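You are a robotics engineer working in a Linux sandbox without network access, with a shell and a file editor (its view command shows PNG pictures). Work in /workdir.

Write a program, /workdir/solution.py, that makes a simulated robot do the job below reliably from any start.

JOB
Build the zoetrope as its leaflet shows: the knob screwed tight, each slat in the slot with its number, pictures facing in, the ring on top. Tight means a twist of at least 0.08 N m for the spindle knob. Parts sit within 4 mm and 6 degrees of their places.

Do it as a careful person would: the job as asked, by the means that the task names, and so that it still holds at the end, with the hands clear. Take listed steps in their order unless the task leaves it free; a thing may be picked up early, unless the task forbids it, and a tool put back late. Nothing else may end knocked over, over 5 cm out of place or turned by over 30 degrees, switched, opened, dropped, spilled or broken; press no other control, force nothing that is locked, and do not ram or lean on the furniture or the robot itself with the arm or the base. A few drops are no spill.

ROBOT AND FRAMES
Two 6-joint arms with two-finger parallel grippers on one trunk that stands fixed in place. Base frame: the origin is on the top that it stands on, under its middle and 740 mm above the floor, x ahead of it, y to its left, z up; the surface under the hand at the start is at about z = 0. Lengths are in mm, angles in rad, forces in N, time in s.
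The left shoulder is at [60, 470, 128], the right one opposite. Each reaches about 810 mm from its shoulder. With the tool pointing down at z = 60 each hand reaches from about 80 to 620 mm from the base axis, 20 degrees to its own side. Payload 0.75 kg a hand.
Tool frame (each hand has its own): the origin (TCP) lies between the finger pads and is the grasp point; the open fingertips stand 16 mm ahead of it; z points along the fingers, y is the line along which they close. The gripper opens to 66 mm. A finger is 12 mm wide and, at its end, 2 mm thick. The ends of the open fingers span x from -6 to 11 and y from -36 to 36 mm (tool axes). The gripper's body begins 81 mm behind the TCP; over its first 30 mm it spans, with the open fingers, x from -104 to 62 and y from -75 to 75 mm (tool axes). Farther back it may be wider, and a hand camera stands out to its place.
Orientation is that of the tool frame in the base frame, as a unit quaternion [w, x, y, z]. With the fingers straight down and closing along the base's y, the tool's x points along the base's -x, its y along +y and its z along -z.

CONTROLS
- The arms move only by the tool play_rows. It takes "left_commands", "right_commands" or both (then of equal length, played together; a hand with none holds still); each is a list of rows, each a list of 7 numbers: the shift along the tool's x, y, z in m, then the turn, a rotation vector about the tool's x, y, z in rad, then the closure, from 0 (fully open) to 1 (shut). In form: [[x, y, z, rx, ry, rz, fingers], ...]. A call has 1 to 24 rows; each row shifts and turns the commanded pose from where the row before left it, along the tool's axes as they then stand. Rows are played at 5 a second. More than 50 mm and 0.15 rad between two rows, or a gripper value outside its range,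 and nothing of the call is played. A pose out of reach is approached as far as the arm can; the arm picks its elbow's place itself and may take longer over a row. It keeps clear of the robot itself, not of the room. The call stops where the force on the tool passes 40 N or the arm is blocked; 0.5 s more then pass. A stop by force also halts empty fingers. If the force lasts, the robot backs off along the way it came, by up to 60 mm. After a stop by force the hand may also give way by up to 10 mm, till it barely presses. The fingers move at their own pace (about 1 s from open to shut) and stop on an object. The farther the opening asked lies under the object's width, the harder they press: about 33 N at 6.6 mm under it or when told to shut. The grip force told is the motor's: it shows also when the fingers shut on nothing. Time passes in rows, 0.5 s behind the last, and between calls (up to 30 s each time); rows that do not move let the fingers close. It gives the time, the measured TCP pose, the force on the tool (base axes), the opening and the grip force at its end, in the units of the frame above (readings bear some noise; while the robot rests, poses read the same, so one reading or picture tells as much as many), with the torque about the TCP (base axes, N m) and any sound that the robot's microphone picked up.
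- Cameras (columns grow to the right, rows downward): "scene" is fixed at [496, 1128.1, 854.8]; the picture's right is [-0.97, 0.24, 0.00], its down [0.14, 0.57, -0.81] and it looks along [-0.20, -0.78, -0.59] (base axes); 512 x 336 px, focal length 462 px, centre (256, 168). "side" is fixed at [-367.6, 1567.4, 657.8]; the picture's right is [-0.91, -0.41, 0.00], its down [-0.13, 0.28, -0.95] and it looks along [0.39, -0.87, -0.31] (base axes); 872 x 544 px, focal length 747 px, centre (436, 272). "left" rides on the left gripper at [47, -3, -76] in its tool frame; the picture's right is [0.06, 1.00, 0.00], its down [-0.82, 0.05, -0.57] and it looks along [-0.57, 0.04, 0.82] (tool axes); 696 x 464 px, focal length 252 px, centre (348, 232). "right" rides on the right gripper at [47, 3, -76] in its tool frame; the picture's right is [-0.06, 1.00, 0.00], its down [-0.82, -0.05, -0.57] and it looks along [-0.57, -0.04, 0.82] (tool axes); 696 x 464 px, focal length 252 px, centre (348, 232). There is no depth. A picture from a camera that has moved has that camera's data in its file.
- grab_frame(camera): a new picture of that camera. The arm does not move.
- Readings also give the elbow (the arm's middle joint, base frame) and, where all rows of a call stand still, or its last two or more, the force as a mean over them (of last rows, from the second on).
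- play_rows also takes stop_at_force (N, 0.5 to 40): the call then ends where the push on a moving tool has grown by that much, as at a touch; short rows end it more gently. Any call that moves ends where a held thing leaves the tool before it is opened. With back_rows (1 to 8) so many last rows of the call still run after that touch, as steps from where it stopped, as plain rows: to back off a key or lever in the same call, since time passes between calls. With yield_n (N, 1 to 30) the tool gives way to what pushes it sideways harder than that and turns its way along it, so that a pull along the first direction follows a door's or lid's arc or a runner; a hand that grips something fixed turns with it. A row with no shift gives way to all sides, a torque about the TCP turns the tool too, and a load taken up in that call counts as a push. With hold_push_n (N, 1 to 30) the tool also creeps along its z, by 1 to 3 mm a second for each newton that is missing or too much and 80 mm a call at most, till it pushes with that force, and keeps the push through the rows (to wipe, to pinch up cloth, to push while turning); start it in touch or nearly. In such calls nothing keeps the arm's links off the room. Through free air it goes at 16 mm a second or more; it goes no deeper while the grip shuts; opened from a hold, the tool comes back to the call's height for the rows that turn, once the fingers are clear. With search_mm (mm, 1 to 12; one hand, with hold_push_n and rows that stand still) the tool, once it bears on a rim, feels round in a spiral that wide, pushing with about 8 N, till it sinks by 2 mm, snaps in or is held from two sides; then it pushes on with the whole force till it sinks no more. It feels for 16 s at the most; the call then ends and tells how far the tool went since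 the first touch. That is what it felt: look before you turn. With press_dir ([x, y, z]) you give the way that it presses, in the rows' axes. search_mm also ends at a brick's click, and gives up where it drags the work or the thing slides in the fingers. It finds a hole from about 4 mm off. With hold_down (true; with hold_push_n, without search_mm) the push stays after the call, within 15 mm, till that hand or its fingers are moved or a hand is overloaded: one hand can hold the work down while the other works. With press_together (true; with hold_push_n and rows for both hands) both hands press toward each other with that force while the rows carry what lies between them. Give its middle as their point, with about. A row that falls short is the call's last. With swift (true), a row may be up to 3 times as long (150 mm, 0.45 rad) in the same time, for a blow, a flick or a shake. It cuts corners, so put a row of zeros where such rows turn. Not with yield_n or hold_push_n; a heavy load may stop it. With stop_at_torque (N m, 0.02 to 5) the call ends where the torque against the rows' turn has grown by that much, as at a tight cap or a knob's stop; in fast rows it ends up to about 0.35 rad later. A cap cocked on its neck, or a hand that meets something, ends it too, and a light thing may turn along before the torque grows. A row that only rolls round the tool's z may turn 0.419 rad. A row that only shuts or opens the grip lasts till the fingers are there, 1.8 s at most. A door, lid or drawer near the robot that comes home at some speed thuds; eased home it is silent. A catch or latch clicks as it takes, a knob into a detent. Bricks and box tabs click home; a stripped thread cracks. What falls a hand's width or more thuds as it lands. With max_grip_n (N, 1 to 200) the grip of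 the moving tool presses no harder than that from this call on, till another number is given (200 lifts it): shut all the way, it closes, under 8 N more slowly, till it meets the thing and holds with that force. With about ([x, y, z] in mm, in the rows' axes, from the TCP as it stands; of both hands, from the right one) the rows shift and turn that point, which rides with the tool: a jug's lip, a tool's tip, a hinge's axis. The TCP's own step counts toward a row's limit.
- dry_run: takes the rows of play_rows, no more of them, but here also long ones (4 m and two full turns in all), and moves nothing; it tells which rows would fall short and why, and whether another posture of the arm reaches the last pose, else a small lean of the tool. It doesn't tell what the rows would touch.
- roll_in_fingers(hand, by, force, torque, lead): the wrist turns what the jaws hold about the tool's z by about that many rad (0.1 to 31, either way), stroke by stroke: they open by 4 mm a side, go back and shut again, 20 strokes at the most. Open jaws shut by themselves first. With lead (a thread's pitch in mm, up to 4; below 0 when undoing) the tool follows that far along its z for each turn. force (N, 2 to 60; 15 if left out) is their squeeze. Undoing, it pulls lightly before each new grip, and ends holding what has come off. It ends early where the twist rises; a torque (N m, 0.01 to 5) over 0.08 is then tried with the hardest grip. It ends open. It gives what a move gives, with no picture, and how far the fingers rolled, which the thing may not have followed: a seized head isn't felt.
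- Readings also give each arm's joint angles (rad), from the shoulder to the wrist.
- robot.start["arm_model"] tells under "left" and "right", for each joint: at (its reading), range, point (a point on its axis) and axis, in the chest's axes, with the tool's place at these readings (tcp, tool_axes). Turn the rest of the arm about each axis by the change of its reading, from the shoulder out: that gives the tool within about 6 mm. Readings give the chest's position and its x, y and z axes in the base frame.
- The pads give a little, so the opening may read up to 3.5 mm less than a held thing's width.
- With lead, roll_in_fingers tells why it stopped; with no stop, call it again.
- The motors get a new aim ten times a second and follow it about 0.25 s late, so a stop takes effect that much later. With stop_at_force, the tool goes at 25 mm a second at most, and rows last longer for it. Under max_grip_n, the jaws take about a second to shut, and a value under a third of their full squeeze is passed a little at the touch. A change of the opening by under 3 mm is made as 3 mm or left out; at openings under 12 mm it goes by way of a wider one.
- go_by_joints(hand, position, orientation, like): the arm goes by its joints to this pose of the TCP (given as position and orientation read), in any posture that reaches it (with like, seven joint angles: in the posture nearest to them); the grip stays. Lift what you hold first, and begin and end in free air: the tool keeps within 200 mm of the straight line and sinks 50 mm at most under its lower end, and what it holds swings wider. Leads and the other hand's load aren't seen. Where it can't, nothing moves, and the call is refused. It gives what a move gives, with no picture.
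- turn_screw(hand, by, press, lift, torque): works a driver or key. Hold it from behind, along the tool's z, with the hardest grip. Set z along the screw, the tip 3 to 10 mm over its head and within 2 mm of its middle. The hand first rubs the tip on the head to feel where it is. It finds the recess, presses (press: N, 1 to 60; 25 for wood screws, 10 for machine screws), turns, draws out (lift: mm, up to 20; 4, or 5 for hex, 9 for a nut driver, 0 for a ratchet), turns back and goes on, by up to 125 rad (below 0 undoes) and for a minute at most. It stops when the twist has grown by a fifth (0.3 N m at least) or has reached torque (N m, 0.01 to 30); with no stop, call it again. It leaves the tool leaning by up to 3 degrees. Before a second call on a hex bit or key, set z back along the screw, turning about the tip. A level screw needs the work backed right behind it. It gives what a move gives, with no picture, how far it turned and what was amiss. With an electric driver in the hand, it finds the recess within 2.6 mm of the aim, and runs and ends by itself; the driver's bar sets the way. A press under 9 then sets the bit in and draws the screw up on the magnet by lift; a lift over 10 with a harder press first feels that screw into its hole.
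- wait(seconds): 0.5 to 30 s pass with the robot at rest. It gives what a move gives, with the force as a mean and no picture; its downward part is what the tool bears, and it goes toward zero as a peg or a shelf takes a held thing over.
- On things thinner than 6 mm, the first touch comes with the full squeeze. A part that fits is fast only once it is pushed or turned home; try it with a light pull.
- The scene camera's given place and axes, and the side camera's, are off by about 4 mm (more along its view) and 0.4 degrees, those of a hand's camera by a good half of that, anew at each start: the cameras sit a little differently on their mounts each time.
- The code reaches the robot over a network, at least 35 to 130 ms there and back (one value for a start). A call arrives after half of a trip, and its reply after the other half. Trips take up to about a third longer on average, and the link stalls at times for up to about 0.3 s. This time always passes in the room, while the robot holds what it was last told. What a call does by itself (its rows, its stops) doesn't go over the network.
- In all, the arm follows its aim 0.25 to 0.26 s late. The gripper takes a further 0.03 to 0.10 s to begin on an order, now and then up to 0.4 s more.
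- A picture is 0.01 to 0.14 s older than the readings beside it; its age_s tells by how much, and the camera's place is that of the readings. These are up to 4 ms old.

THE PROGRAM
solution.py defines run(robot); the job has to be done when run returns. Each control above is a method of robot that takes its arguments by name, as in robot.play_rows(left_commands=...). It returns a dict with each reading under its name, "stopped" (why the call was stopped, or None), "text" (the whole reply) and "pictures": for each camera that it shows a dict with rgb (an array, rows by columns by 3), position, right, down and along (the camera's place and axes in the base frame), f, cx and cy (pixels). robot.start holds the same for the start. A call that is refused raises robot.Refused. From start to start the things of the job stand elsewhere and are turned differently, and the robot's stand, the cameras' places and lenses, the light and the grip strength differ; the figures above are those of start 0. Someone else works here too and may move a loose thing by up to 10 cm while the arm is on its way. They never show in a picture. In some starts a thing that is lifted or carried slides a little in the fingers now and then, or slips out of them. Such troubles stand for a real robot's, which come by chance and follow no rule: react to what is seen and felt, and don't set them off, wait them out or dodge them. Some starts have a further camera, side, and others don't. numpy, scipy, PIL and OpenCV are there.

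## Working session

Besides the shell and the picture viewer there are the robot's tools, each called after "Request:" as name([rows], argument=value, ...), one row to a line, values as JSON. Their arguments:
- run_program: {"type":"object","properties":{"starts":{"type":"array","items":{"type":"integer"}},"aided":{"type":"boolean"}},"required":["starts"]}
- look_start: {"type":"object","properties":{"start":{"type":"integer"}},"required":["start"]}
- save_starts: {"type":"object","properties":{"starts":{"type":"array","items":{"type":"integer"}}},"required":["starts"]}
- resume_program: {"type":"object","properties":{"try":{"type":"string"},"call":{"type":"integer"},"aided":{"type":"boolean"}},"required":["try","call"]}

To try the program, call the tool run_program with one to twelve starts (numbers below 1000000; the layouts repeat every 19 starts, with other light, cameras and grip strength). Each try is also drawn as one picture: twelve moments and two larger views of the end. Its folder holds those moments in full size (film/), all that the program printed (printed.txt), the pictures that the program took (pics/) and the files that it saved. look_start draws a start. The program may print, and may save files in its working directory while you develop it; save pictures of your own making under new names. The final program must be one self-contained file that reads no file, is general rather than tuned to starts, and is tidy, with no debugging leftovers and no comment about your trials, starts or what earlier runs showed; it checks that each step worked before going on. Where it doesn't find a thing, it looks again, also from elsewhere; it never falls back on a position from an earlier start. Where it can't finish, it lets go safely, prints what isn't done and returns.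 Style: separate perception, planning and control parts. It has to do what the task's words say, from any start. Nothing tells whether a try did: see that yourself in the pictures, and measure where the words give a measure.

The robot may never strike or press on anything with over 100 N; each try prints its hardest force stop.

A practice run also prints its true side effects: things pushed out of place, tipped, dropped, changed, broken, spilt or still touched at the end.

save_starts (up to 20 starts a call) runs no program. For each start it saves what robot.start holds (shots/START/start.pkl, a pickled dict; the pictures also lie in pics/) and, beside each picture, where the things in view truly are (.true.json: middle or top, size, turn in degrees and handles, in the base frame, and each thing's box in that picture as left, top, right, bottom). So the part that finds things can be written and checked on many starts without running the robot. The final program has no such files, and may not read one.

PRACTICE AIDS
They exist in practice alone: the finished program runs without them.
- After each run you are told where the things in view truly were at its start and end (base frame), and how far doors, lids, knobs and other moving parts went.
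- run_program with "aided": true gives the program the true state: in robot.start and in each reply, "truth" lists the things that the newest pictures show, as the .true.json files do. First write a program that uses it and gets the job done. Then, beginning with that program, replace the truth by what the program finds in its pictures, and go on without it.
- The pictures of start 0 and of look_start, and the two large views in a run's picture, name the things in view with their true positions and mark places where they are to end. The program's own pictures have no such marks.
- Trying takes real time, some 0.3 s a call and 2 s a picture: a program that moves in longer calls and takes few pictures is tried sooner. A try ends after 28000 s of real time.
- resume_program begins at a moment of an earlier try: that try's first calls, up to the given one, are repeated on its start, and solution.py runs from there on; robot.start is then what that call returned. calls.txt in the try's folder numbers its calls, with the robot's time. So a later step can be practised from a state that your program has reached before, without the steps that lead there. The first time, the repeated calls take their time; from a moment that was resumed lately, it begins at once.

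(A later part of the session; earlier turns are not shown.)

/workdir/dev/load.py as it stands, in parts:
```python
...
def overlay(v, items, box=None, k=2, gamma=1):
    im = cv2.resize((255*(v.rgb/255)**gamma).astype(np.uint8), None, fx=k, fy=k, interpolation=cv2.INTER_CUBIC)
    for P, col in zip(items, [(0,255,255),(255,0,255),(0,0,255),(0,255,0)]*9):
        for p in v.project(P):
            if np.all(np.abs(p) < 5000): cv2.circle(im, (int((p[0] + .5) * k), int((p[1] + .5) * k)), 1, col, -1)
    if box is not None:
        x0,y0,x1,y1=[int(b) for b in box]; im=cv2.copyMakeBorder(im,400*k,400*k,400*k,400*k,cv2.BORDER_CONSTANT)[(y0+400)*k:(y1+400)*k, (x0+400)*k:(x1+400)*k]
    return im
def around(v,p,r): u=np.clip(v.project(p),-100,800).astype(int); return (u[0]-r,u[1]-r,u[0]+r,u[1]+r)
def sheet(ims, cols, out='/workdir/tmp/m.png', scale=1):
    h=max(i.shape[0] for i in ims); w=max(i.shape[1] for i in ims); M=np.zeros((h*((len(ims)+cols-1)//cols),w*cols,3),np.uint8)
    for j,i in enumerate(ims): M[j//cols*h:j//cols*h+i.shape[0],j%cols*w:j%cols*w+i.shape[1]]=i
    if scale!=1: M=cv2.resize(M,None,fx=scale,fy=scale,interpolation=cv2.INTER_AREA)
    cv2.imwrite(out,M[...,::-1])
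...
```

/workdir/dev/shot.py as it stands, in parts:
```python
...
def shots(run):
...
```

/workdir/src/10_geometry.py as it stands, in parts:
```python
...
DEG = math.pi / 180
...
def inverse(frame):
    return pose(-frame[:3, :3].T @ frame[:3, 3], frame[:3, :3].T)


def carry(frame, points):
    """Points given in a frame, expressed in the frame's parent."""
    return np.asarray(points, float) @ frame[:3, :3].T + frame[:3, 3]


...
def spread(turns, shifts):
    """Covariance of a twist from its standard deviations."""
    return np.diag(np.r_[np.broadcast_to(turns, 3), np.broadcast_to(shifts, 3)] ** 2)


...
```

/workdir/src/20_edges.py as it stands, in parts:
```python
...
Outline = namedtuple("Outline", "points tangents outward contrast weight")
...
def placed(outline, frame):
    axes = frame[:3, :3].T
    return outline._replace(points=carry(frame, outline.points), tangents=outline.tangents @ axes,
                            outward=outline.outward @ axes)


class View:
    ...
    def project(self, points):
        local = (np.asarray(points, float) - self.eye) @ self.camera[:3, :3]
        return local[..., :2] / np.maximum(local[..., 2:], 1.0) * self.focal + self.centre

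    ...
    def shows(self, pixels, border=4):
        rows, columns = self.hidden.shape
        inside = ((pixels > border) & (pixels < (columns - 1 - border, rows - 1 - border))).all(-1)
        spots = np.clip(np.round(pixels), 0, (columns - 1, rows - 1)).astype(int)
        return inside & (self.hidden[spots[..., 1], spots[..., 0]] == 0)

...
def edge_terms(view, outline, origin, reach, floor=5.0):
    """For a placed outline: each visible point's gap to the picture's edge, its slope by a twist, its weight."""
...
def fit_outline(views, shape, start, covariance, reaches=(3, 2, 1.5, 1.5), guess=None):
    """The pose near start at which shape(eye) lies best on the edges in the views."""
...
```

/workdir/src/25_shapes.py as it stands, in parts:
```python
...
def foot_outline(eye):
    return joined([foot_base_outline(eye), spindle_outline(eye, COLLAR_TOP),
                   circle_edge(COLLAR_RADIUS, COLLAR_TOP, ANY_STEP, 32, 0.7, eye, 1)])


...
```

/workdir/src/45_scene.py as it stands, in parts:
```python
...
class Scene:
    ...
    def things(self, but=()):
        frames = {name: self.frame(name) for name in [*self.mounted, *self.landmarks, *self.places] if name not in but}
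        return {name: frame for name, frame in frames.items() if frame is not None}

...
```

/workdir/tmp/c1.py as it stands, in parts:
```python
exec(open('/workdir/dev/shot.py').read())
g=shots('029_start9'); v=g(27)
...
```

```bash
cd /workdir; grep -A52 "KEPT ring" runs/038_start128/out.txt | cut -c1-200; for r in runs/03[578]_*; do echo -n "$(basename $r): "; sed -n '/KEPT ring/,$p' $r/out.txt | grep -E "lower|choose_centring" | sed 's/.*went//; s/.*choose_centring.*/C/' | tr '\n' '|'; echo; done
```

```text
 612   949  KEPT ring
 612   949  lay_ring 
 612   949   pick ring
 612   949    choose_grip ring -> (R,[-69.9   3.5  19. ]^180.0>-90,39.90) tool [  80.5 -179.    22.6]^4.8>90
 616   958    refit v98 ring -> True fit(0.90,148) d[ 0.1 -0.8  0.   0.  -0.3 -1.5] est [ 150.9 -183.2   15.4] ^5.5>0 
 621   963    close_on R -> True gap 15.1 off [ 0.   0.3 -0.6 -0.6  0.6 -0.5]
 623   969   confirm_base R
 626   974    dial v99 None
 626   974    sight v99 disc -> True fit(0.89,83) d[ 0.  -0.  -0.   0.  -0.4  0.2] m1 est [231.2   1.1  61.3] ^0.1>180 true [234.0, 0.0, 61.0] ^0>89.0
 627   974   check_load R v99 -> v100 fit(0.46,125) d[ 0.6 -1.7 -0.3  2.2 -3.9 -0.4] slid [0. 0. 0. 0. 0. 0.]est [230.3   0.7 172.2] ^0.6>30 
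 636   983   lower 25.0 went 19.6 [  0.2  -0.1 123.8] gap 14.8
 639   988  centre_ring 
 640   988   sight v101 disc -> False fit(0.34,24) d[-0.   0.   0.1 -1.1 -1.5 -0. ]
 640   988   fit_at_seat v101 ring -> fit(0.87,140) fit(0.87,140) d[-2.8 -5.   0.  -2.4  5.7  5.8] est [228.1   7.2 138.8] ^5.8>0 
 644   996   sight v102 disc -> False fit(0.23,3) d[-0.  -0.  -0.   0.   1.2  0. ]
 644   996   fit_at_seat v102 ring -> fit(0.95,216) fit(0.95,216) d[-2.6 -4.9 -0.  -2.4  5.7  6.1] est [228.1   7.1 139.1] ^5.5>0 
 646   999   sight v103 disc -> False fit(0.37,7) d[ 0.   0.   0.  -3.  -0.2  0. ]
 646   999   fit_at_seat v103 ring -> fit(0.96,220) fit(0.96,220) d[-2.7 -4.9  0.  -2.4  5.8  6.3] est [228.1   7.2 139.3] ^5.6>0 
 648  1003   sight v104 disc -> False fit(0.17,9) d[-0.  -0.  -0.  -4.8 -0.4  0. ]
 648  1003   fit_at_seat v104 ring -> fit(0.69,155) fit(0.69,155) d[-1.3 -4.5 -0.  -0.3  6.2  4.5] est [230.2   7.5 137.5] ^4.7>0 
 648  1003  check_seat ring
 649  1003   sight v105 disc -> False fit(0.22,11) d[ 0.  -0.  -0.  -5.  -0.2 -0. ]
 649  1003   fit_at_seat v105 ring -> fit(0.68,154) fit(0.68,154) d[-1.4 -4.5 -0.  -0.2  6.3  4.5] est [230.3   7.6 137.4] ^4.7>0 
 651  1006   sight v106 disc -> False fit(0.22,12) d[-0.   0.   0.   2.2 -6.2 -0. ]
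 651  1006   fit_at_seat v106 ring -> fit(0.97,220) fit(0.97,220) d[-2.6 -4.9 -0.  -2.4  6.   6.4] est [228.1   7.5 139.4] ^5.5>0 
 653  1009   sight v107 disc -> False fit(0.22,10) d[-0.  -0.  -0.  -2.4 -7.6  0. ]
 653  1009   fit_at_seat v107 ring -> fit(0.97,221) fit(0.97,221) d[-2.7 -5.   0.  -2.4  5.5  6.2] est [228.1   6.9 139.2] ^5.7>0 
 655  1013   sight v108 disc -> False fit(0.24,12) d[  0.    0.    0.   -5.1 -12.5  -0. ]
 655  1013   fit_at_seat v108 ring -> fit(0.64,146) fit(0.64,146) d[-1.1 -4.3 -0.   0.4  6.2  4.3] est [230.9   7.4 137.2] ^4.4>0 
 655  1013   TROUBLE check_seat the ring does not sit in its place
 655  1013  EXC Trouble('the ring does not sit in its place') [('mount', 2851), ('mount', 2682), ('check_seat', 2423)]
 655  1013  lay_ring 
 655  1013   pick ring
 655  1013    choose_grip ring -> (L,[-62.2  31.9  19. ]^180.0>60,39.90) tool [167.   39.3 149.3]^0.0>-120
 659  1023    refit v109 ring -> True fit(0.67,107) d[-1.4 -2.4 -0.  -0.5  0.6 -0.6] est [228.3   8.3 137.7] ^2.7>0 
 664  1028    close_on L -> True gap 16.2 off [-0.4 -0.3 -0.1  0.4 -0.5  0.9]
 665  1030   confirm_base L
 667  1034    dial v110 None
 667  1034    sight v110 disc -> True fit(0.99,87) d[-0.1 -0.  -0.   0.  -0.1  0.1] m0 est [231.2   1.   61.3] ^0.0>180 true [234.0, 0.0, 61.0] ^0>90.0
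 668  1034   check_load L v110 -> v111 fit(0.94,222) d[-1.8 -1.4  0.3  1.7  2.9  0.6] slid [-2.1 -0.8 -0.3  3.4  0.  -0.6]est [230.1  10.9 180.9] ^5.1>0 
 671  1039   lower 23.5 went 18.1 [ -1.1  -2.1 123.8] gap 16.2
 674  1043  centre_ring 
 675  1043   sight v112 disc -> False fit(0.09,6) d[-0.  -0.  -0.   0.5  1.5  0. ]
 675  1043   fit_at_seat v112 ring -> fit(0.95,110) fit(0.95,110) d[ 0.  -0.3  0.   0.4 -2.4  0.4] est [231.6  -1.4 133.4] ^0.3>0 
 679  1051   sight v113 disc -> False fit(0.29,5) d[ 0.   0.   0.   0.4  0.  -0. ]
 679  1051   fit_at_seat v113 ring -> fit(0.94,196) fit(0.94,196) d[ 0.1 -0.1  0.   0.2 -1.9  0.2] est [231.3  -0.9 133.2] ^0.2>-0 
 679  1051  check_seat ring
 680  1051   sight v114 disc -> False fit(0.50,7) d[ -0.    0.   -0.   23.6 -17.7   0. ]
 680  1051   fit_at_seat v114 ring -> fit(0.95,198) fit(0.95,198) d[ 0.1 -0.1  0.   0.2 -1.9  0.3] est [231.4  -0.9 133.3] ^0.1>-0 
 681  1055  KEPT end
 681  1055  END ['foot', 'bearing', 'disc', 'spacer', 'knob', 1, 2, 3, 4, 5, 6, 7, 8, 9, 10, 11, 12, 'ring'] cpu 74
035_start100:  17.0 [ -1.7  -0.6 126.2] gap 15.5| 7.8 [  2.9  -1.  133.8] gap 16.0| 18.8 [ -0.2  -1.3 123.5] gap 16.0|
035_start102:  17.4 [  1.3   1.1 126.5] gap 14.7|
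035_start103:  14.3 [  1.9   2.  126.5] gap 14.8|
035_start106:  19.9 [  1.1   0.6 122.7] gap 14.7|
035_start107:  9.7 [  1.7   0.4 131.4] gap 15.6| 18.2 [ -0.5   1.2 124.6] gap 15.6|C|
035_start109: 
035_start111:  13.9 [  0.3   1.4 128.2] gap 16.0|C|
035_start112:  16.2 [  1.6   1.4 125. ] gap 16.7| 17.8 [  0.9   0.  124.6] gap 14.6|
035_start113: 
035_start91:  18.3 [  1.   -0.1 122.4] gap 14.1| 19.7 [ -0.7   0.  123.3] gap 14.8|
035_start95:  16.1 [ -0.5   0.6 126.3] gap 15.0|C|
035_start96:  19.1 [  1.    3.  124.6] gap 15.9|C|
037_start109:  16.3 [ -0.1   0.8 125.5] gap 14.7|
037_start113: 
037_start114:  17.6 [  0.4   0.9 123. ] gap 15.0|
037_start116:  17.8 [ -0.6   0.2 123.2] gap 16.0|
037_start117:  20.1 [  1.   -0.2 122.4] gap 15.4|
037_start121:  17.5 [  0.6  -0.3 123.4] gap 15.5|
037_start122:  18.3 [  0.8   1.5 123.1] gap 15.2|
037_start123:  15.0 [  1.1  -0.7 125.7] gap 14.8|
037_start124:  17.9 [ -0.5   0.  124.4] gap 15.0|
037_start125:  18.4 [ -0.2   0.4 123.7] gap 14.8|
037_start129:  14.9 [  1.9  -0.3 127.4] gap 14.0|
037_start131:  10.1 [  2.9   0.2 131.5] gap 15.6| 22.6 [  1.2   0.4 121.4] gap 15.2| 18.1 [  0.6   0.3 123.8] gap 16.7|
038_start113:  18.1 [  0.8   0.5 123.3] gap 14.7|
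038_start115:  16.2 [ -0.1  -0.2 125.1] gap 15.5|
038_start118:  16.2 [  2.1  -0.6 128.1] gap 15.6|
038_start119:  18.6 [ -0.5  -0.2 123.6] gap 15.2|C|
038_start120:  9.6 [  2.5   0.8 131.4] gap 14.8| 20.4 [ -0.3   0.2 122.3] gap 14.8|
038_start126:  16.9 [ -0.5  -0.1 124.5] gap 15.2|
038_start127:  16.3 [  0.5   0.6 124.5] gap 15.0|C|
038_start128:  19.6 [  0.2  -0.1 123.8] gap 14.8| 18.1 [ -1.1  -2.1 123.8] gap 16.2|
038_start130:  16.7 [  1.   -0.4 124.4] gap 15.6|
038_start132:  19.2 [  0.3   0.9 123.8] gap 15.1|
038_start134:  17.5 [  1.1   0.7 124.7] gap 15.8|C|
038_start137:  17.9 [  2.9  -0.5 124.6] gap 15.8|C|
```

```bash
cd /workdir; cat > tmp/a.py <<'E'
exec(open('/workdir/dev/shot.py').read())
g=shots('038_start115'); ims=[]
for i in (36,37,38,41,44,42):
    v=g(i); F=v.things['foot']
    if i==37: F=g(38).things['foot']
    o=placed(foot_outline(carry(inverse(F),v.eye)),F)
    fit=fit_outline([v],foot_outline,F,spread(0.3*DEG,1.5)); o=placed(foot_outline(carry(inverse(fit.pose),v.eye)),fit.pose)
    o=Outline(*(p[v.shows(v.project(o.points))] for p in o))
    gaps,sl,w=edge_terms(v,o,F[:3,3],1.5); good=(np.abs(gaps)<0.8)&(w>0)
    im=overlay(v,[o.points[good],o.points[~good]],box=around(v,F[:3,3]+20*Z,140),k=2); cv2.putText(im,f'{i} {fit.share:.2f}',(5,20),0,.6,(255,255,0),2); ims.append(im)
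sheet(ims,3)
E
python tmp/a.py; grep -h -E "sight v[0-9]+ foot -> (True|False) fit\(0\.[5-9]" runs/03[578]_*/out.txt | sed 's/.*-> //' | awk -F'[(,)]' '$3>45{printf "%s %.2f\n", substr($1,1,1), int($2*20)/20}' | sort | uniq -c
```

```text
      1 F 0.65
      6 F 0.70
      3 T 0.70
     27 T 0.75
    108 T 0.80
    153 T 0.85
    205 T 0.90
    211 T 0.95
```

View /workdir/tmp/m.png

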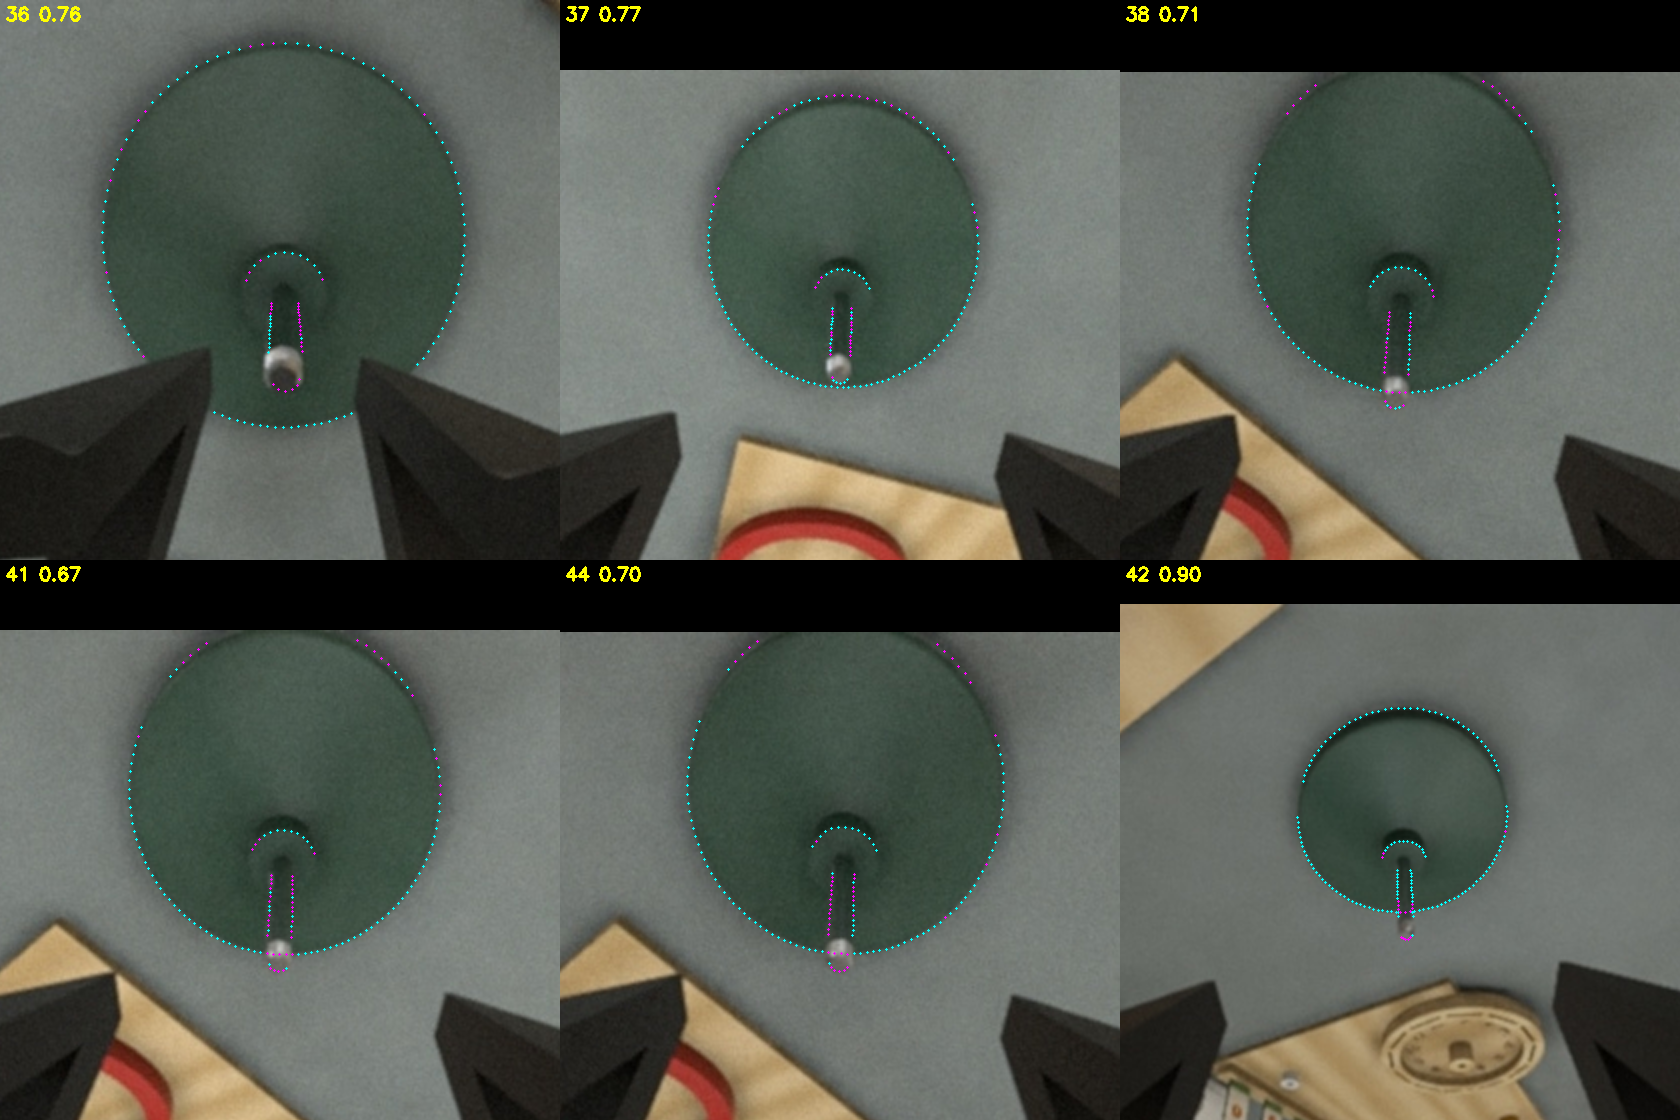

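```bash
cd /workdir; for n in foot disc; do echo $n; grep -h -E "sight v[0-9]+ $n -> (True|False) fit" runs/03[4578]_*/out.txt | sed 's/.*-> //' | awk -F'[(,)]' '$3>45{printf "%s %.2f\n", substr($1,1,1), int($2*20)/20}' | sort | uniq -c | tr '\n' ';'; echo; done; grep -E "sight v[0-9]+ (disc|foot) -> False fit\(0\.[6-9][0-9],([5-9][0-9]|[1-9][0-9][0-9])" runs/03[4578]_*/out.txt | cut -c1-170
```

```text
foot
      2 F 0.30;      1 F 0.35;      2 F 0.65;      6 F 0.70;      4 T 0.70;     30 T 0.75;    137 T 0.80;    215 T 0.85;    278 T 0.90;    275 T 0.95;     57 T 1.00;
disc
      1 F 0.15;      2 F 0.20;     11 F 0.25;     10 F 0.30;      6 F 0.35;      3 F 0.40;     12 F 0.45;     11 F 0.50;      3 F 0.55;      1 F 0.90;      1 F 0.95;      6 F 1.00;      1 T 0.70;      3 T 0.75;     13 T 0.80;     45 T 0.85;    232 T 0.90;   1213 T 0.95;    702 T 1.00;
runs/034_start97/out.txt:  42    63    sight v20 foot -> False fit(0.69,103) d[ 0.2 -0.1 -0.  -2.9 -8.1  0.3]
runs/035_start113/out.txt:  13    18   sight v1 foot -> False fit(0.71,105) d[  0.2   0.3   0.1  10.2 -10.1  -2.9]
runs/037_start113/out.txt:  13    18   sight v1 foot -> False fit(0.70,102) d[ 0.1  0.1  0.1 11.4 -9.3 -1.1]
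runs/038_start115/out.txt:  31    43    sight v16 foot -> False fit(0.71,103) d[-0.1 -0.2 -0.2 -7.7 -2.2  0.3]
runs/038_start115/out.txt:  98   150     sight v38 foot -> False fit(0.70,100) d[ 0.1 -0.2 -0.4 -6.4 -1.6  0. ]
runs/038_start115/out.txt: 106   164     sight v41 foot -> False fit(0.65,94) d[  0.1  -0.1   0.  -10.5  -0.8   0.3]
runs/038_start115/out.txt: 114   178     sight v44 foot -> False fit(0.72,101) d[-0.  -0.2  0.2 -4.9  6.1  0.7]
runs/038_start119/out.txt:  15    18   sight v3 disc -> False fit(0.95,61) d[ 0.   0.   0.1 -2.  -2.5  2.8]
runs/038_start126/out.txt:  89   134     sight v34 foot -> False fit(0.71,113) d[-0.  -0.  -0.  -7.1  0.1 -0.1]
runs/038_start127/out.txt:  15    18   sight v3 disc -> False fit(0.92,59) d[ 0.   0.   0.1  0.2 -0.5  1.8]
```

```bash
cd /workdir && ls && wc -l src/* && cat dev/build.sh
```

```text
__pycache__
dev
pics
runs
shots
solution.py
src
start0
tmp
   212 src/10_geometry.py
   212 src/20_edges.py
   168 src/25_shapes.py
   250 src/30_find.py
    58 src/35_read.py
   107 src/40_filter.py
    82 src/45_scene.py
   193 src/50_plan.py
   212 src/55_grips.py
   217 src/60_arm.py
   424 src/70_look.py
   470 src/80_handle.py
   114 src/90_job.py
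  2719 total
#!/bin/bash
# usage: dev/build.sh final | dev/build.sh [extra dev files]   (dev build with tracing)
cd /workdir
if [ "$1" = final ]; then cat src/*.py > solution.py
else (cat src/*.py; sed '/^exec(open/{r dev/hooks.py
d}' dev/spy.py; [ $# -gt 0 ] && cat "$@") > solution.py; fi
python -m py_compile solution.py && wc -l solution.py
```

```bash
cd /workdir && cat src/70_look.py
```

```text
# ======================================================================================
# Perception: going to look
# ======================================================================================

class Lookout:
    """Finds things with the hands' cameras and keeps the scene up to date."""

    # The right hand's places: heading from its shoulder, radius, height, lean. The left hand's mirror them.
    SURVEY = ((72, 340, 320, 10), (52, 240, 320, -10), (5, 190, 320, -5), (0, 400, 320, 10), (28, 400, 340, 22),
              (18, 290, 240, 32))
    FURTHER = ((100, 260, 300, -10), (45, 300, 260, 0), (-25, 250, 300, 0), (-12, 440, 260, 20), (12, 460, 260, 20),
               (50, 440, 300, 5))
    STUDY = ((0, 0, 250), (35, 18, 220), (-35, -8, 220))    # swing, lean, distance
    LOOSE = {"foot": spread(0.01 * DEG, (60, 60, 0.1)), "disc": spread(np.array([5, 5, 20]) * DEG, (60, 60, 4))}
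    MOVED = spread(np.array([0.7, 0.7, 20]) * DEG, (60, 60, 0.5))
    LIKELY, SURE = 0.45, 0.75       # the share of a part's outline that a picture bears out

    def __init__(self, calibration, scene, planner, mover):
        self.calibration, self.scene, self.planner, self.mover = calibration, scene, planner, mover
        self.dial_read = False

    def look_at(self, arm, point, distance, **options):
        """A view of a point, or None where the hand cannot get one."""
        tool = self.planner.viewpoint(arm, point, distance, **options)
        if tool is None:
            return None
        if not arm.load:
            arm.set_gap(FULL_GAP)
        try:
            self.mover.travel(arm, tool)
        except Trouble:
            return None
        return arm.look()

    def look_by_nearest(self, point, distance, swing):
        """A view of a point from the nearest free hand that can get one, or None."""
        views = (self.look_at(arm, point, distance, swing=swing) for arm in self.mover.nearest(point))
        return next((view for view in views if view is not None), None)

    def stations(self, arm, places):
        """Takes a hand to each of some places above the table in turn."""
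        for swing, radius, height, lean in places:
            yaw = -np.sign(arm.chain.shoulder[1]) * swing * DEG
            tool = pose(arm.chain.shoulder * (1, 1, 0) + radius * toward(yaw) + height * Z, tool_axes(yaw, lean * DEG))
            if self.planner.effort(arm, tool) < math.inf and self.planner.room(arm, other_hand=False).gap(tool) > 15:
                self.mover.travel(arm, tool)
                yield tool

    def sweep(self, arm, places):
        return [arm.look() for _ in self.stations(arm, places)]

    def calibrate_mount(self, arm):
        """Finds how a camera sits on its hand from the open fingers, before other backgrounds if they show badly."""
        fits = []
        for _ in itertools.chain([arm.tool], self.stations(arm, self.SURVEY)):
            fits.append(fit_fingers(View(arm.picture(), self.calibration.mount(arm.side))))
            if fits[-1].share > 0.9:
                break
        self.calibration.observe_fingers(arm.side, max(fits, key=lambda fit: fit.share))

    def survey(self):
        """Calibrates both arms and notes where everything is."""
        views = []
        for arm in self.mover.arms:
            for places in (self.SURVEY, self.FURTHER):
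                own = self.sweep(arm, places)
                for name, view in itertools.product(("disc", "foot"), own):
                    self.sight(view, name)
                views += own
                self.note_furniture(views)
                if arm.side in self.scene.boards:
                    break
            else:
                raise Trouble(f"the {arm.side} rack is nowhere to be seen")
            if "disc" in self.scene.landmarks and self.mover.nearest(self.scene.frame("disc")[:3, 3])[0] is arm:
                self.study(arm, "disc")
            self.study(arm, "foot")
        self.note_furniture(views)
        if "disc" not in self.scene.landmarks:
            self.find("disc")
        for name in ("ring", *TUBES):
            self.scene.hints[name] = self.candidates(views, name)
            if name == "ring" and self.scene.hints[name]:
                self.scene.places[name] = pose(self.scene.hints[name][0])
        self.scene.cloths = self.cloths_in(views)

    def note_furniture(self, views):
        disc = [carry(frame, bodies(name)[0]) for name, frame in self.scene.landmarks.items() if name == "disc"]
        views = [self.calibration.refresh(view).without(disc) for view in views]
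        for side, sign in zip(SIDES, (1, -1)):
            board = spot_board([view for view in views if view.side == side] or views, sign)
            if board is not None:
                self.scene.boards[side] = board
                self.scene.places.update({(side, i): board @ place for i, place in enumerate(RACK_PLACES)})
        leaflet = spot_leaflet(views)
        if leaflet is not None:
            self.scene.places["leaflet"] = leaflet

    def study(self, arm, name, looks=STUDY):
        """Looks at a landmark from several sides, till the arm's calibration foretells the last picture."""
        for _ in range(3):
            if self.scene.frame(name) is None:
                self.find(name)
            for swing, lean, distance in looks:
                before = self.scene.frame(name)
                view = self.look_at(arm, before[:3, 3] + 20 * Z, distance, swing=swing * DEG, lean=lean * DEG)
                seen = view is not None and self.sight(view, name)
            if seen and length(self.scene.frame(name)[:3, 3] - before[:3, 3]) < 3 and self.calibration.misfit < 25:
                return
            self.calibration.distrust(arm.side)
            if not seen:
                self.find(name)
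        raise Trouble(f"the {arm.side} hand's pictures of the {name} do not agree")

    # ----- the foot and the disc

    def unhidden(self, view, name):
        """The view without what the hands hold, the other hand and the parts that are mounted on a landmark."""
        hulls = [carry(arm.load_frame, body) for arm in self.mover.arms if arm.load for body in bodies(arm.load)]
        hulls += [carry(arm.tool, hull) for arm in self.mover.arms if arm.side != view.side for hull in hand_hulls(arm.gap)]
        if name == self.scene.base and name in self.scene.landmarks:
            above = self.scene.mounted[self.scene.mounted.index(name) + 1:]
            hulls += [carry(self.scene.frame(part), body) for part in above for body in bodies(part)]
        return view.without(hulls, 3)

    def marks(self, view, name):
        """A landmark's rough pose in a view, with some of its points and their pixels; or None."""
        if name == "disc":
            return spot_disc(view, SEATS[name] if name in self.scene.mounted else BOARD_TOP)
        rough, middle = spot_foot([view]), FOOT_RIM * Z[None]
        return None if rough is None else (rough, middle, view.project(carry(rough, middle)))

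    def learn(self, view, name, marks):
        """Fits a landmark near where it is expected and gives the fit to the calibration."""
        expected = self.scene.landmarks[name]
        covariance, guesses = self.calibration.doubt(view, expected[:3, 3], name), [expected]
        if marks:
            rough, points, pixels = marks
            slots = round(wrapped(heading(expected[:3, 0]) - heading(rough[:3, 0])) / (30 * DEG))
            guesses.append(fit_points(view, points @ turn(slots * 30 * DEG * Z), pixels, expected, covariance))
        if name == "disc":
            angles = np.array([-13, -8, -3, 3, 8, 13]) * DEG
            guesses += [expected @ pose(axes=turn(angle * Z)) for angle in angles if angle ** 2 < 9 * covariance[2, 2]]
        fit = best_fit([self.unhidden(view, name)], self.scene.shape(name), expected, covariance, guesses,
                       (5, 3, 2, 1.5, 1.5))
        return fit.share > 0.72 and fit.count > 45 and self.calibration.observe(view, name, fit)

    def elsewhere(self, view, name, marks):
        """Poses that a landmark may have where it is not as expected."""
        before = self.scene.landmarks.get(name)
        places = [marks[0][:3, 3]] if marks else []
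        if name == self.scene.base and "knob" in self.scene.mounted:
            places += [place for place, _ in spot_tubes([view], TUBES["knob"], lambda points: SEATS["knob"])[:3]]
        if before is None or name not in self.scene.mounted:
            return [marks[0]] if marks else []
        return [shifted(before, (place - before[:3, 3]) * (1, 1, 0)) for place in places]

    def sight(self, view, name):
        """Learns from a landmark in a view, also where it has been moved. False where it doesn't show."""
        marks = self.marks(self.unhidden(self.calibration.refresh(view), name), name)
        before, covariance = self.scene.landmarks.get(name), self.calibration.covariance.copy()
        if before is None or not self.learn(view, name, marks):
            for guess in self.elsewhere(view, name, marks):
                self.calibration.set_landmark(name, guess, self.MOVED if name == self.scene.base == "disc" else self.LOOSE[name])
                if self.learn(view, name, marks):
                    self.dial_read &= name != "disc"
                    break
            else:
                self.calibration.covariance = covariance
                self.scene.landmarks.pop(name, None)
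                if before is not None:
                    self.scene.landmarks[name] = before
                return False
        if name == "disc":
            self.heed_dial(view)
        return True

    def heed_dial(self, view):
        """Turns the disc's frame to its numbers: by whole slots, or as read where the slots have misled."""
        angle = read_dial(self.calibration.refresh(view), self.scene.landmarks["disc"])
        if angle is not None:
            rest = wrapped(angle, 30 * DEG)
            if abs(rest) < 2.5 * DEG:
                angle -= rest
            else:
                self.calibration.loosen("disc", spread(1.5 * DEG * Z, 0))
            self.scene.landmarks["disc"] = self.scene.landmarks["disc"] @ pose(axes=turn(angle * Z))
            self.dial_read = True

    def confirm_base(self, arm, view=None):
        """Makes sure where the spindle is: from a view at hand, from a free hand or by a search. Gives the view."""
        name = self.scene.base

        def confirms(view):
            return view is not None and self.sight(view, name) and (self.dial_read or arm.load not in NUMBERS)

        if confirms(view):
            return view
        for each, (distance, swing) in itertools.product(self.mover.nearest(self.scene.axis), ((260, 0), (320, 0.6))):
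            view = self.look_at(each, self.scene.frame(name)[:3, 3], distance, swing=swing,
                                lean=30 * DEG if arm.load else 10 * DEG)
            if confirms(view):
                return view
        view = self.find(name)
        if not confirms(view):
            raise Trouble("the numbers on the disc cannot be read")
        return view

    # ----- loose parts

    def candidates(self, views, name):
        """Places at which the ring or a small part may be."""
        if name == "ring":
            return [frame[:3, 3] for frame in [spot_ring(views)] if frame is not None]
        hulls = self.scene.hulls(but=[name])
        views = [self.calibration.refresh(view).without(hulls, 3) for view in views]
        return [place for place, _ in spot_tubes(views, TUBES[name], self.scene.floor)]

    def likeliest(self, view, name):
        """How well the best match for the ring or a small part explains a close view, and its frame."""
        best = 0, None
        for place in [] if view is None else self.candidates([view], name)[:3]:
            if name == "ring":
                fit = fit_outline([view], ring_outline, pose(place), spread(4 * DEG, (6, 6, 5)), (8, 5, 3, 2, 1.5))
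                best = fit.share * min(1, fit.count / 100), fit.pose
            elif length(place - view.eye) < 280 and best[0] < self.SURE:
                best = max(best, fit_tube(view, TUBES[name], place), key=lambda option: option[0])
        return best

    def recognise(self, name, place, swing):
        """Looks at a place from close by, and again from another side if in doubt. Gives the view if the thing is there."""
        distance = 170 if name in TUBES else 260
        view = self.look_by_nearest(place + 10 * Z, distance, swing)
        if name in self.LOOSE:
            return view if view is not None and self.sight(view, name) else None
        score, frame = self.likeliest(view, name)
        if self.LIKELY < score < self.SURE:
            first, view = frame, self.look_by_nearest(frame[:3, 3], distance, swing - 1.1)
            score, frame = self.likeliest(view, name)
            if score > self.LIKELY and length(middle_of(name, frame) - middle_of(name, first)) < 5:
                score = self.SURE
        if score < self.SURE:
            return None
        self.scene.places[name] = frame
        for side, board in self.scene.boards.items():
            self.scene.boards[side] = fit_outline([view.without(self.scene.hulls())], board_outline, board,
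                                                  spread((1e-4, 1e-4, 0.5 * DEG), (3, 3, 0.1)), (8, 5, 3, 2)).pose
        return view

    def searches(self, name):
        """Lists of places to inspect, from ever wider searches."""
        hints = self.scene.hints.pop(name, [])
        yield hints
        for arm in self.mover.nearest(hints[0] if hints else 0 * Z):
            looks = [functools.partial(self.sweep, arm, places) for places in (self.SURVEY, self.FURTHER)]
            if hints:
                looks.insert(0, lambda: [self.look_at(arm, hints[0], 320, swing=swing) for swing in (0.6, -0.6)])
            for look in looks:
                views = [view for view in look() if view is not None]
                if name in self.LOOSE:
                    yield [self.scene.frame(name)[:3, 3] for view in views if self.sight(view, name)][-1:]
                elif views:
                    yield self.candidates(views, name)

    def find(self, name):
        """Looks for a thing till it is seen from close by; gives that view."""
        if name in NUMBERS:
            return self.read_racks()
        if name in self.scene.mounted:
            self.scene.hints[name] = [frame[:3, 3] for frame in [self.scene.frame(name)] if frame is not None]
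        else:
            self.scene.forget(name)
        tried = []
        for place in itertools.chain.from_iterable(self.searches(name)):
            earlier = sum(length(place - other) < 25 for other in tried)
            if earlier < 2:
                tried.append(place)
                view = self.recognise(name, place, 0.8 * earlier)
                if view is not None:
                    return view
        raise Trouble(f"the {name} is nowhere to be seen")

    def refit(self, view, name):
        """Refines a loose part's pose from just above it. False where it isn't there."""
        if name in self.LOOSE:
            return self.sight(view, name)
        expected = self.scene.frame(name)
        lying = tilt_of(expected) > 45 * DEG
        covariance = spread(np.array([0.7, 0.7, 4 if lying else 0.7]) * DEG, (2.5, 2.5, 0.6 if name in TUBES else 1))
        fit = best_fit([view], self.scene.shape(name), expected, covariance, jogged(expected, 3), (5, 3, 2, 1.5))
        if fit.share < 0.5 or fit.count < 12:
            return False
        self.scene.places[name] = fit.pose
        return True

    def read_rack(self, arm, along, distance):
        """Looks at a rack from a place along it. Gives each slat's frame and how well it matches each number."""
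        board = self.scene.boards[arm.side]
        point = carry(board, (0, along, 55))
        view = self.look_at(arm, point, distance, swing=heading(board[:3, 0]) - heading(point - arm.chain.shoulder),
                            lean=38 * DEG, row=115)
        if view is None:
            return []
        rack = fit_rack(view, board, 0)
        if rack.share < 0.6 and 1 not in self.scene.mounted:
            rack = fit_rack(view, board, 60)
        if rack.share >= 0.6:
            self.scene.boards[arm.side] = pose(rack.pose[:3, 3] * (1, 1, 0), turn(heading(rack.pose[:3, 0]) * Z))
        slats = [fit_outline([view], self.scene.shape(1), rack.pose @ place, spread(1.2 * DEG, (0.7, 0.7, 0.3))).pose
                 for place in RACK_PLACES]
        return [(slat, read_slat(view, slat)) for slat in slats]

    def read_racks(self):
        """Finds the slats that stand in the racks and reads their numbers, from more places while some are missing."""
        wanted = np.array([number for number in NUMBERS if number not in self.scene.mounted])
        frames, scores = {}, {}
        for alongs, distance in (((-60, 60), 230), ((110, 0, -110), 200)):
            for arm, along in itertools.product(self.mover.arms, alongs):
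                for i, (frame, reading) in enumerate(self.read_rack(arm, along, distance)):
                    place = arm.side, i
                    if abs(RACK_PLACES[i][1, 3] - along) < 80 or place not in frames:
                        frames[place] = frame
                    scores[place] = np.maximum(scores.get(place, 0), reading[wanted - 1])
            table, places = np.reshape(list(scores.values()), (-1, len(wanted))), list(frames.values())
            found = {int(wanted[column]): places[row] for row, column in zip(*linear_sum_assignment(table, maximize=True))
                     if table[row, column] > max(0.7, table[row].max() - 0.05)}
            if len(found) == len(wanted):
                break
        if not found:
            raise Trouble("no slat can be read in the racks")
        for name in [name for name in self.scene.places if name in NUMBERS or isinstance(name, tuple)]:
            del self.scene.places[name]
        self.scene.places.update(found)

    # ----- cloths

    def cloths_in(self, views):
        """The middles of the crumpled cloths that some views show."""
        hulls = self.scene.hulls(but=["cloth", *TUBES]) + [carry(board, BOARD) for board in self.scene.boards.values()]
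        hulls += FIXTURES + [hull + arm.chain.shoulder * (1, 1, 0) for arm in self.mover.arms for hull in ARM_BASE]
        seen, middles = [middle for view in views for middle in spot_cloths(view.without(hulls, 4))], []
        while seen:
            middles.append(np.median([each for each in seen if length(each - seen[0]) < CLOTH_RADIUS], 0))
            seen = [each for each in seen if length(each - seen[0]) >= CLOTH_RADIUS]
        return middles

    def cloth_near(self, place):
        """The middle of the cloth at a place as it shows from above, or None."""
        views = [self.look_by_nearest(place + CLOTH_HEIGHT / 2 * Z, 330, swing) for swing in (0, -0.4)]
        middles = self.cloths_in([view for view in views if view is not None])
        return next((middle for middle in middles if length(middle - place) < 1.5 * CLOTH_RADIUS), None)

    # ----- what a hand holds

    def check_load(self, arm, *others):
        """Measures how a part lies in the hand, from its own camera and any other views. Gives its own view."""
        view, name = arm.look(), arm.load
        hand = [carry(view.tool, hull) for hull in hand_hulls(arm.gap)]
        views = [view] + [self.calibration.refresh(other).without(hand, 3) for other in others]
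        start, pads = view.tool @ arm.as_taken, view.tool @ pose((PAD_MIDDLE, 0, 8))

        def play(pivot, slide):
            return spread_in(pads, np.array([0.5, pivot, 0.6]) * DEG, (slide, 0.4, 0.8 * slide), start[:3, 3])

        if name in NUMBERS:
            start = fit_points(view, *slat_tips(view, start), start, 4 * play(0.25, 4.5))
            fit = fit_outline(views, lambda eye: slat_outline(eye, 0, 66), start, play(0.4, 0.5))
        else:
            shape = self.scene.shape(name)
            if name in TUBES:
                shape = functools.partial(tube_outline, tube=TUBES[name]._replace(contrast=ANY_STEP))
            guesses = [shifted(start, pads[:3, :3] @ slide) for slide in box((0, -2.5, 2.5, -5, 5), [0], (0, 4))]
            fit = best_fit(views, shape, start, play(1.5, 2.2), [arm.load_frame, *guesses], (5, 3, 2, 1.5))
        if fit.share > 0.5:
            arm.in_hand = inverse(view.tool) @ fit.pose
        return view

    def check_slat_face(self, arm):
        """Measures from the other hand how far a slat has swung in the fingers; its own camera sees it edge-on."""
        other, start = self.mover.other(arm), arm.load_frame
        middle, pads = carry(start, SLAT_HEIGHT / 2 * Z), arm.tool @ pose((PAD_MIDDLE, 0, 8))
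        swing = 0.6 * wrapped(heading(start[:3, 0]) - heading(middle - other.chain.shoulder))
        view = self.look_at(other, middle, 200, swing=swing, lean=40 * DEG)
        if view is not None:
            view = view.without([carry(arm.tool, hull) for hull in hand_hulls(arm.gap)], 3)
            covariance = spread_in(pads, np.array([0.5, 8, 0.6]) * DEG, (4, 1, 4), start[:3, 3])
            guesses = [turned_about(pads[:3, 3], pads[:3, 1] * angle * DEG) @ shifted(start, -drop * Z)
                       for angle in range(-12, 13, 4) for drop in (0, 5)]
            fit = best_fit([view], slat_outline, start, covariance, guesses, (5, 3, 2, 1.5))
            if fit.share > 0.7:
                change = twist_between(arm.in_hand, inverse(arm.tool) @ fit.pose)
                arm.in_hand = arm.as_taken = twisted(arm.in_hand, change * (0, 1, 0, 1, 0, 1))

    # ----- what is mounted

    def fit_at_seat(self, view, name):
        seat, shape = self.scene.seat(name), self.scene.shape(name)
        if name in TUBES:
            covariance = spread(1 * DEG, (1, 1, 3))
            shape = functools.partial(tube_outline, tube=TUBES[name]._replace(contrast=ANY_STEP))
            if TUBES[name].bore:
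                view = view.without([self.scene.axis + drum(BORE, SEATS[name] + TUBES[name].height, SPINDLE_TOP, 8)])
        else:
            covariance = spread(3 * DEG, (3, 3, 5)) if name == "ring" else spread(np.array([2, 2, 1]) * DEG, (1, 1, 3))
        return best_fit([view], shape, seat, covariance, [shifted(seat, rise * Z) for rise in (0, 4, 8)], (5, 3, 2, 1.5))

    def offset_from_seat(self, first, name, allowed):
        """The shift from a part's seat to where it shows, or None. It looks from more sides while that seems too much."""
        offsets = []
        for arm, swing in [(first, None), *itertools.product((first, self.mover.other(first)), (0, 0.7, -0.7))]:
            middle = middle_of(name, self.scene.seat(name))
            view = arm.look() if swing is None else self.look_at(arm, middle, 200, swing=swing, lean=25 * DEG)
            if view is not None:
                self.sight(view, self.scene.base)
                fit = self.fit_at_seat(self.calibration.refresh(view), name)
                if fit.share > self.LIKELY and fit.count > 10:
                    offsets.append(middle_of(name, fit.pose) - middle_of(name, self.scene.seat(name)))
                    if length(offsets[-1] / allowed) < 1:
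                        return offsets[-1]
            if len(offsets) == 4:
                break
        return np.median(offsets, 0) if len(offsets) > 1 else None
```

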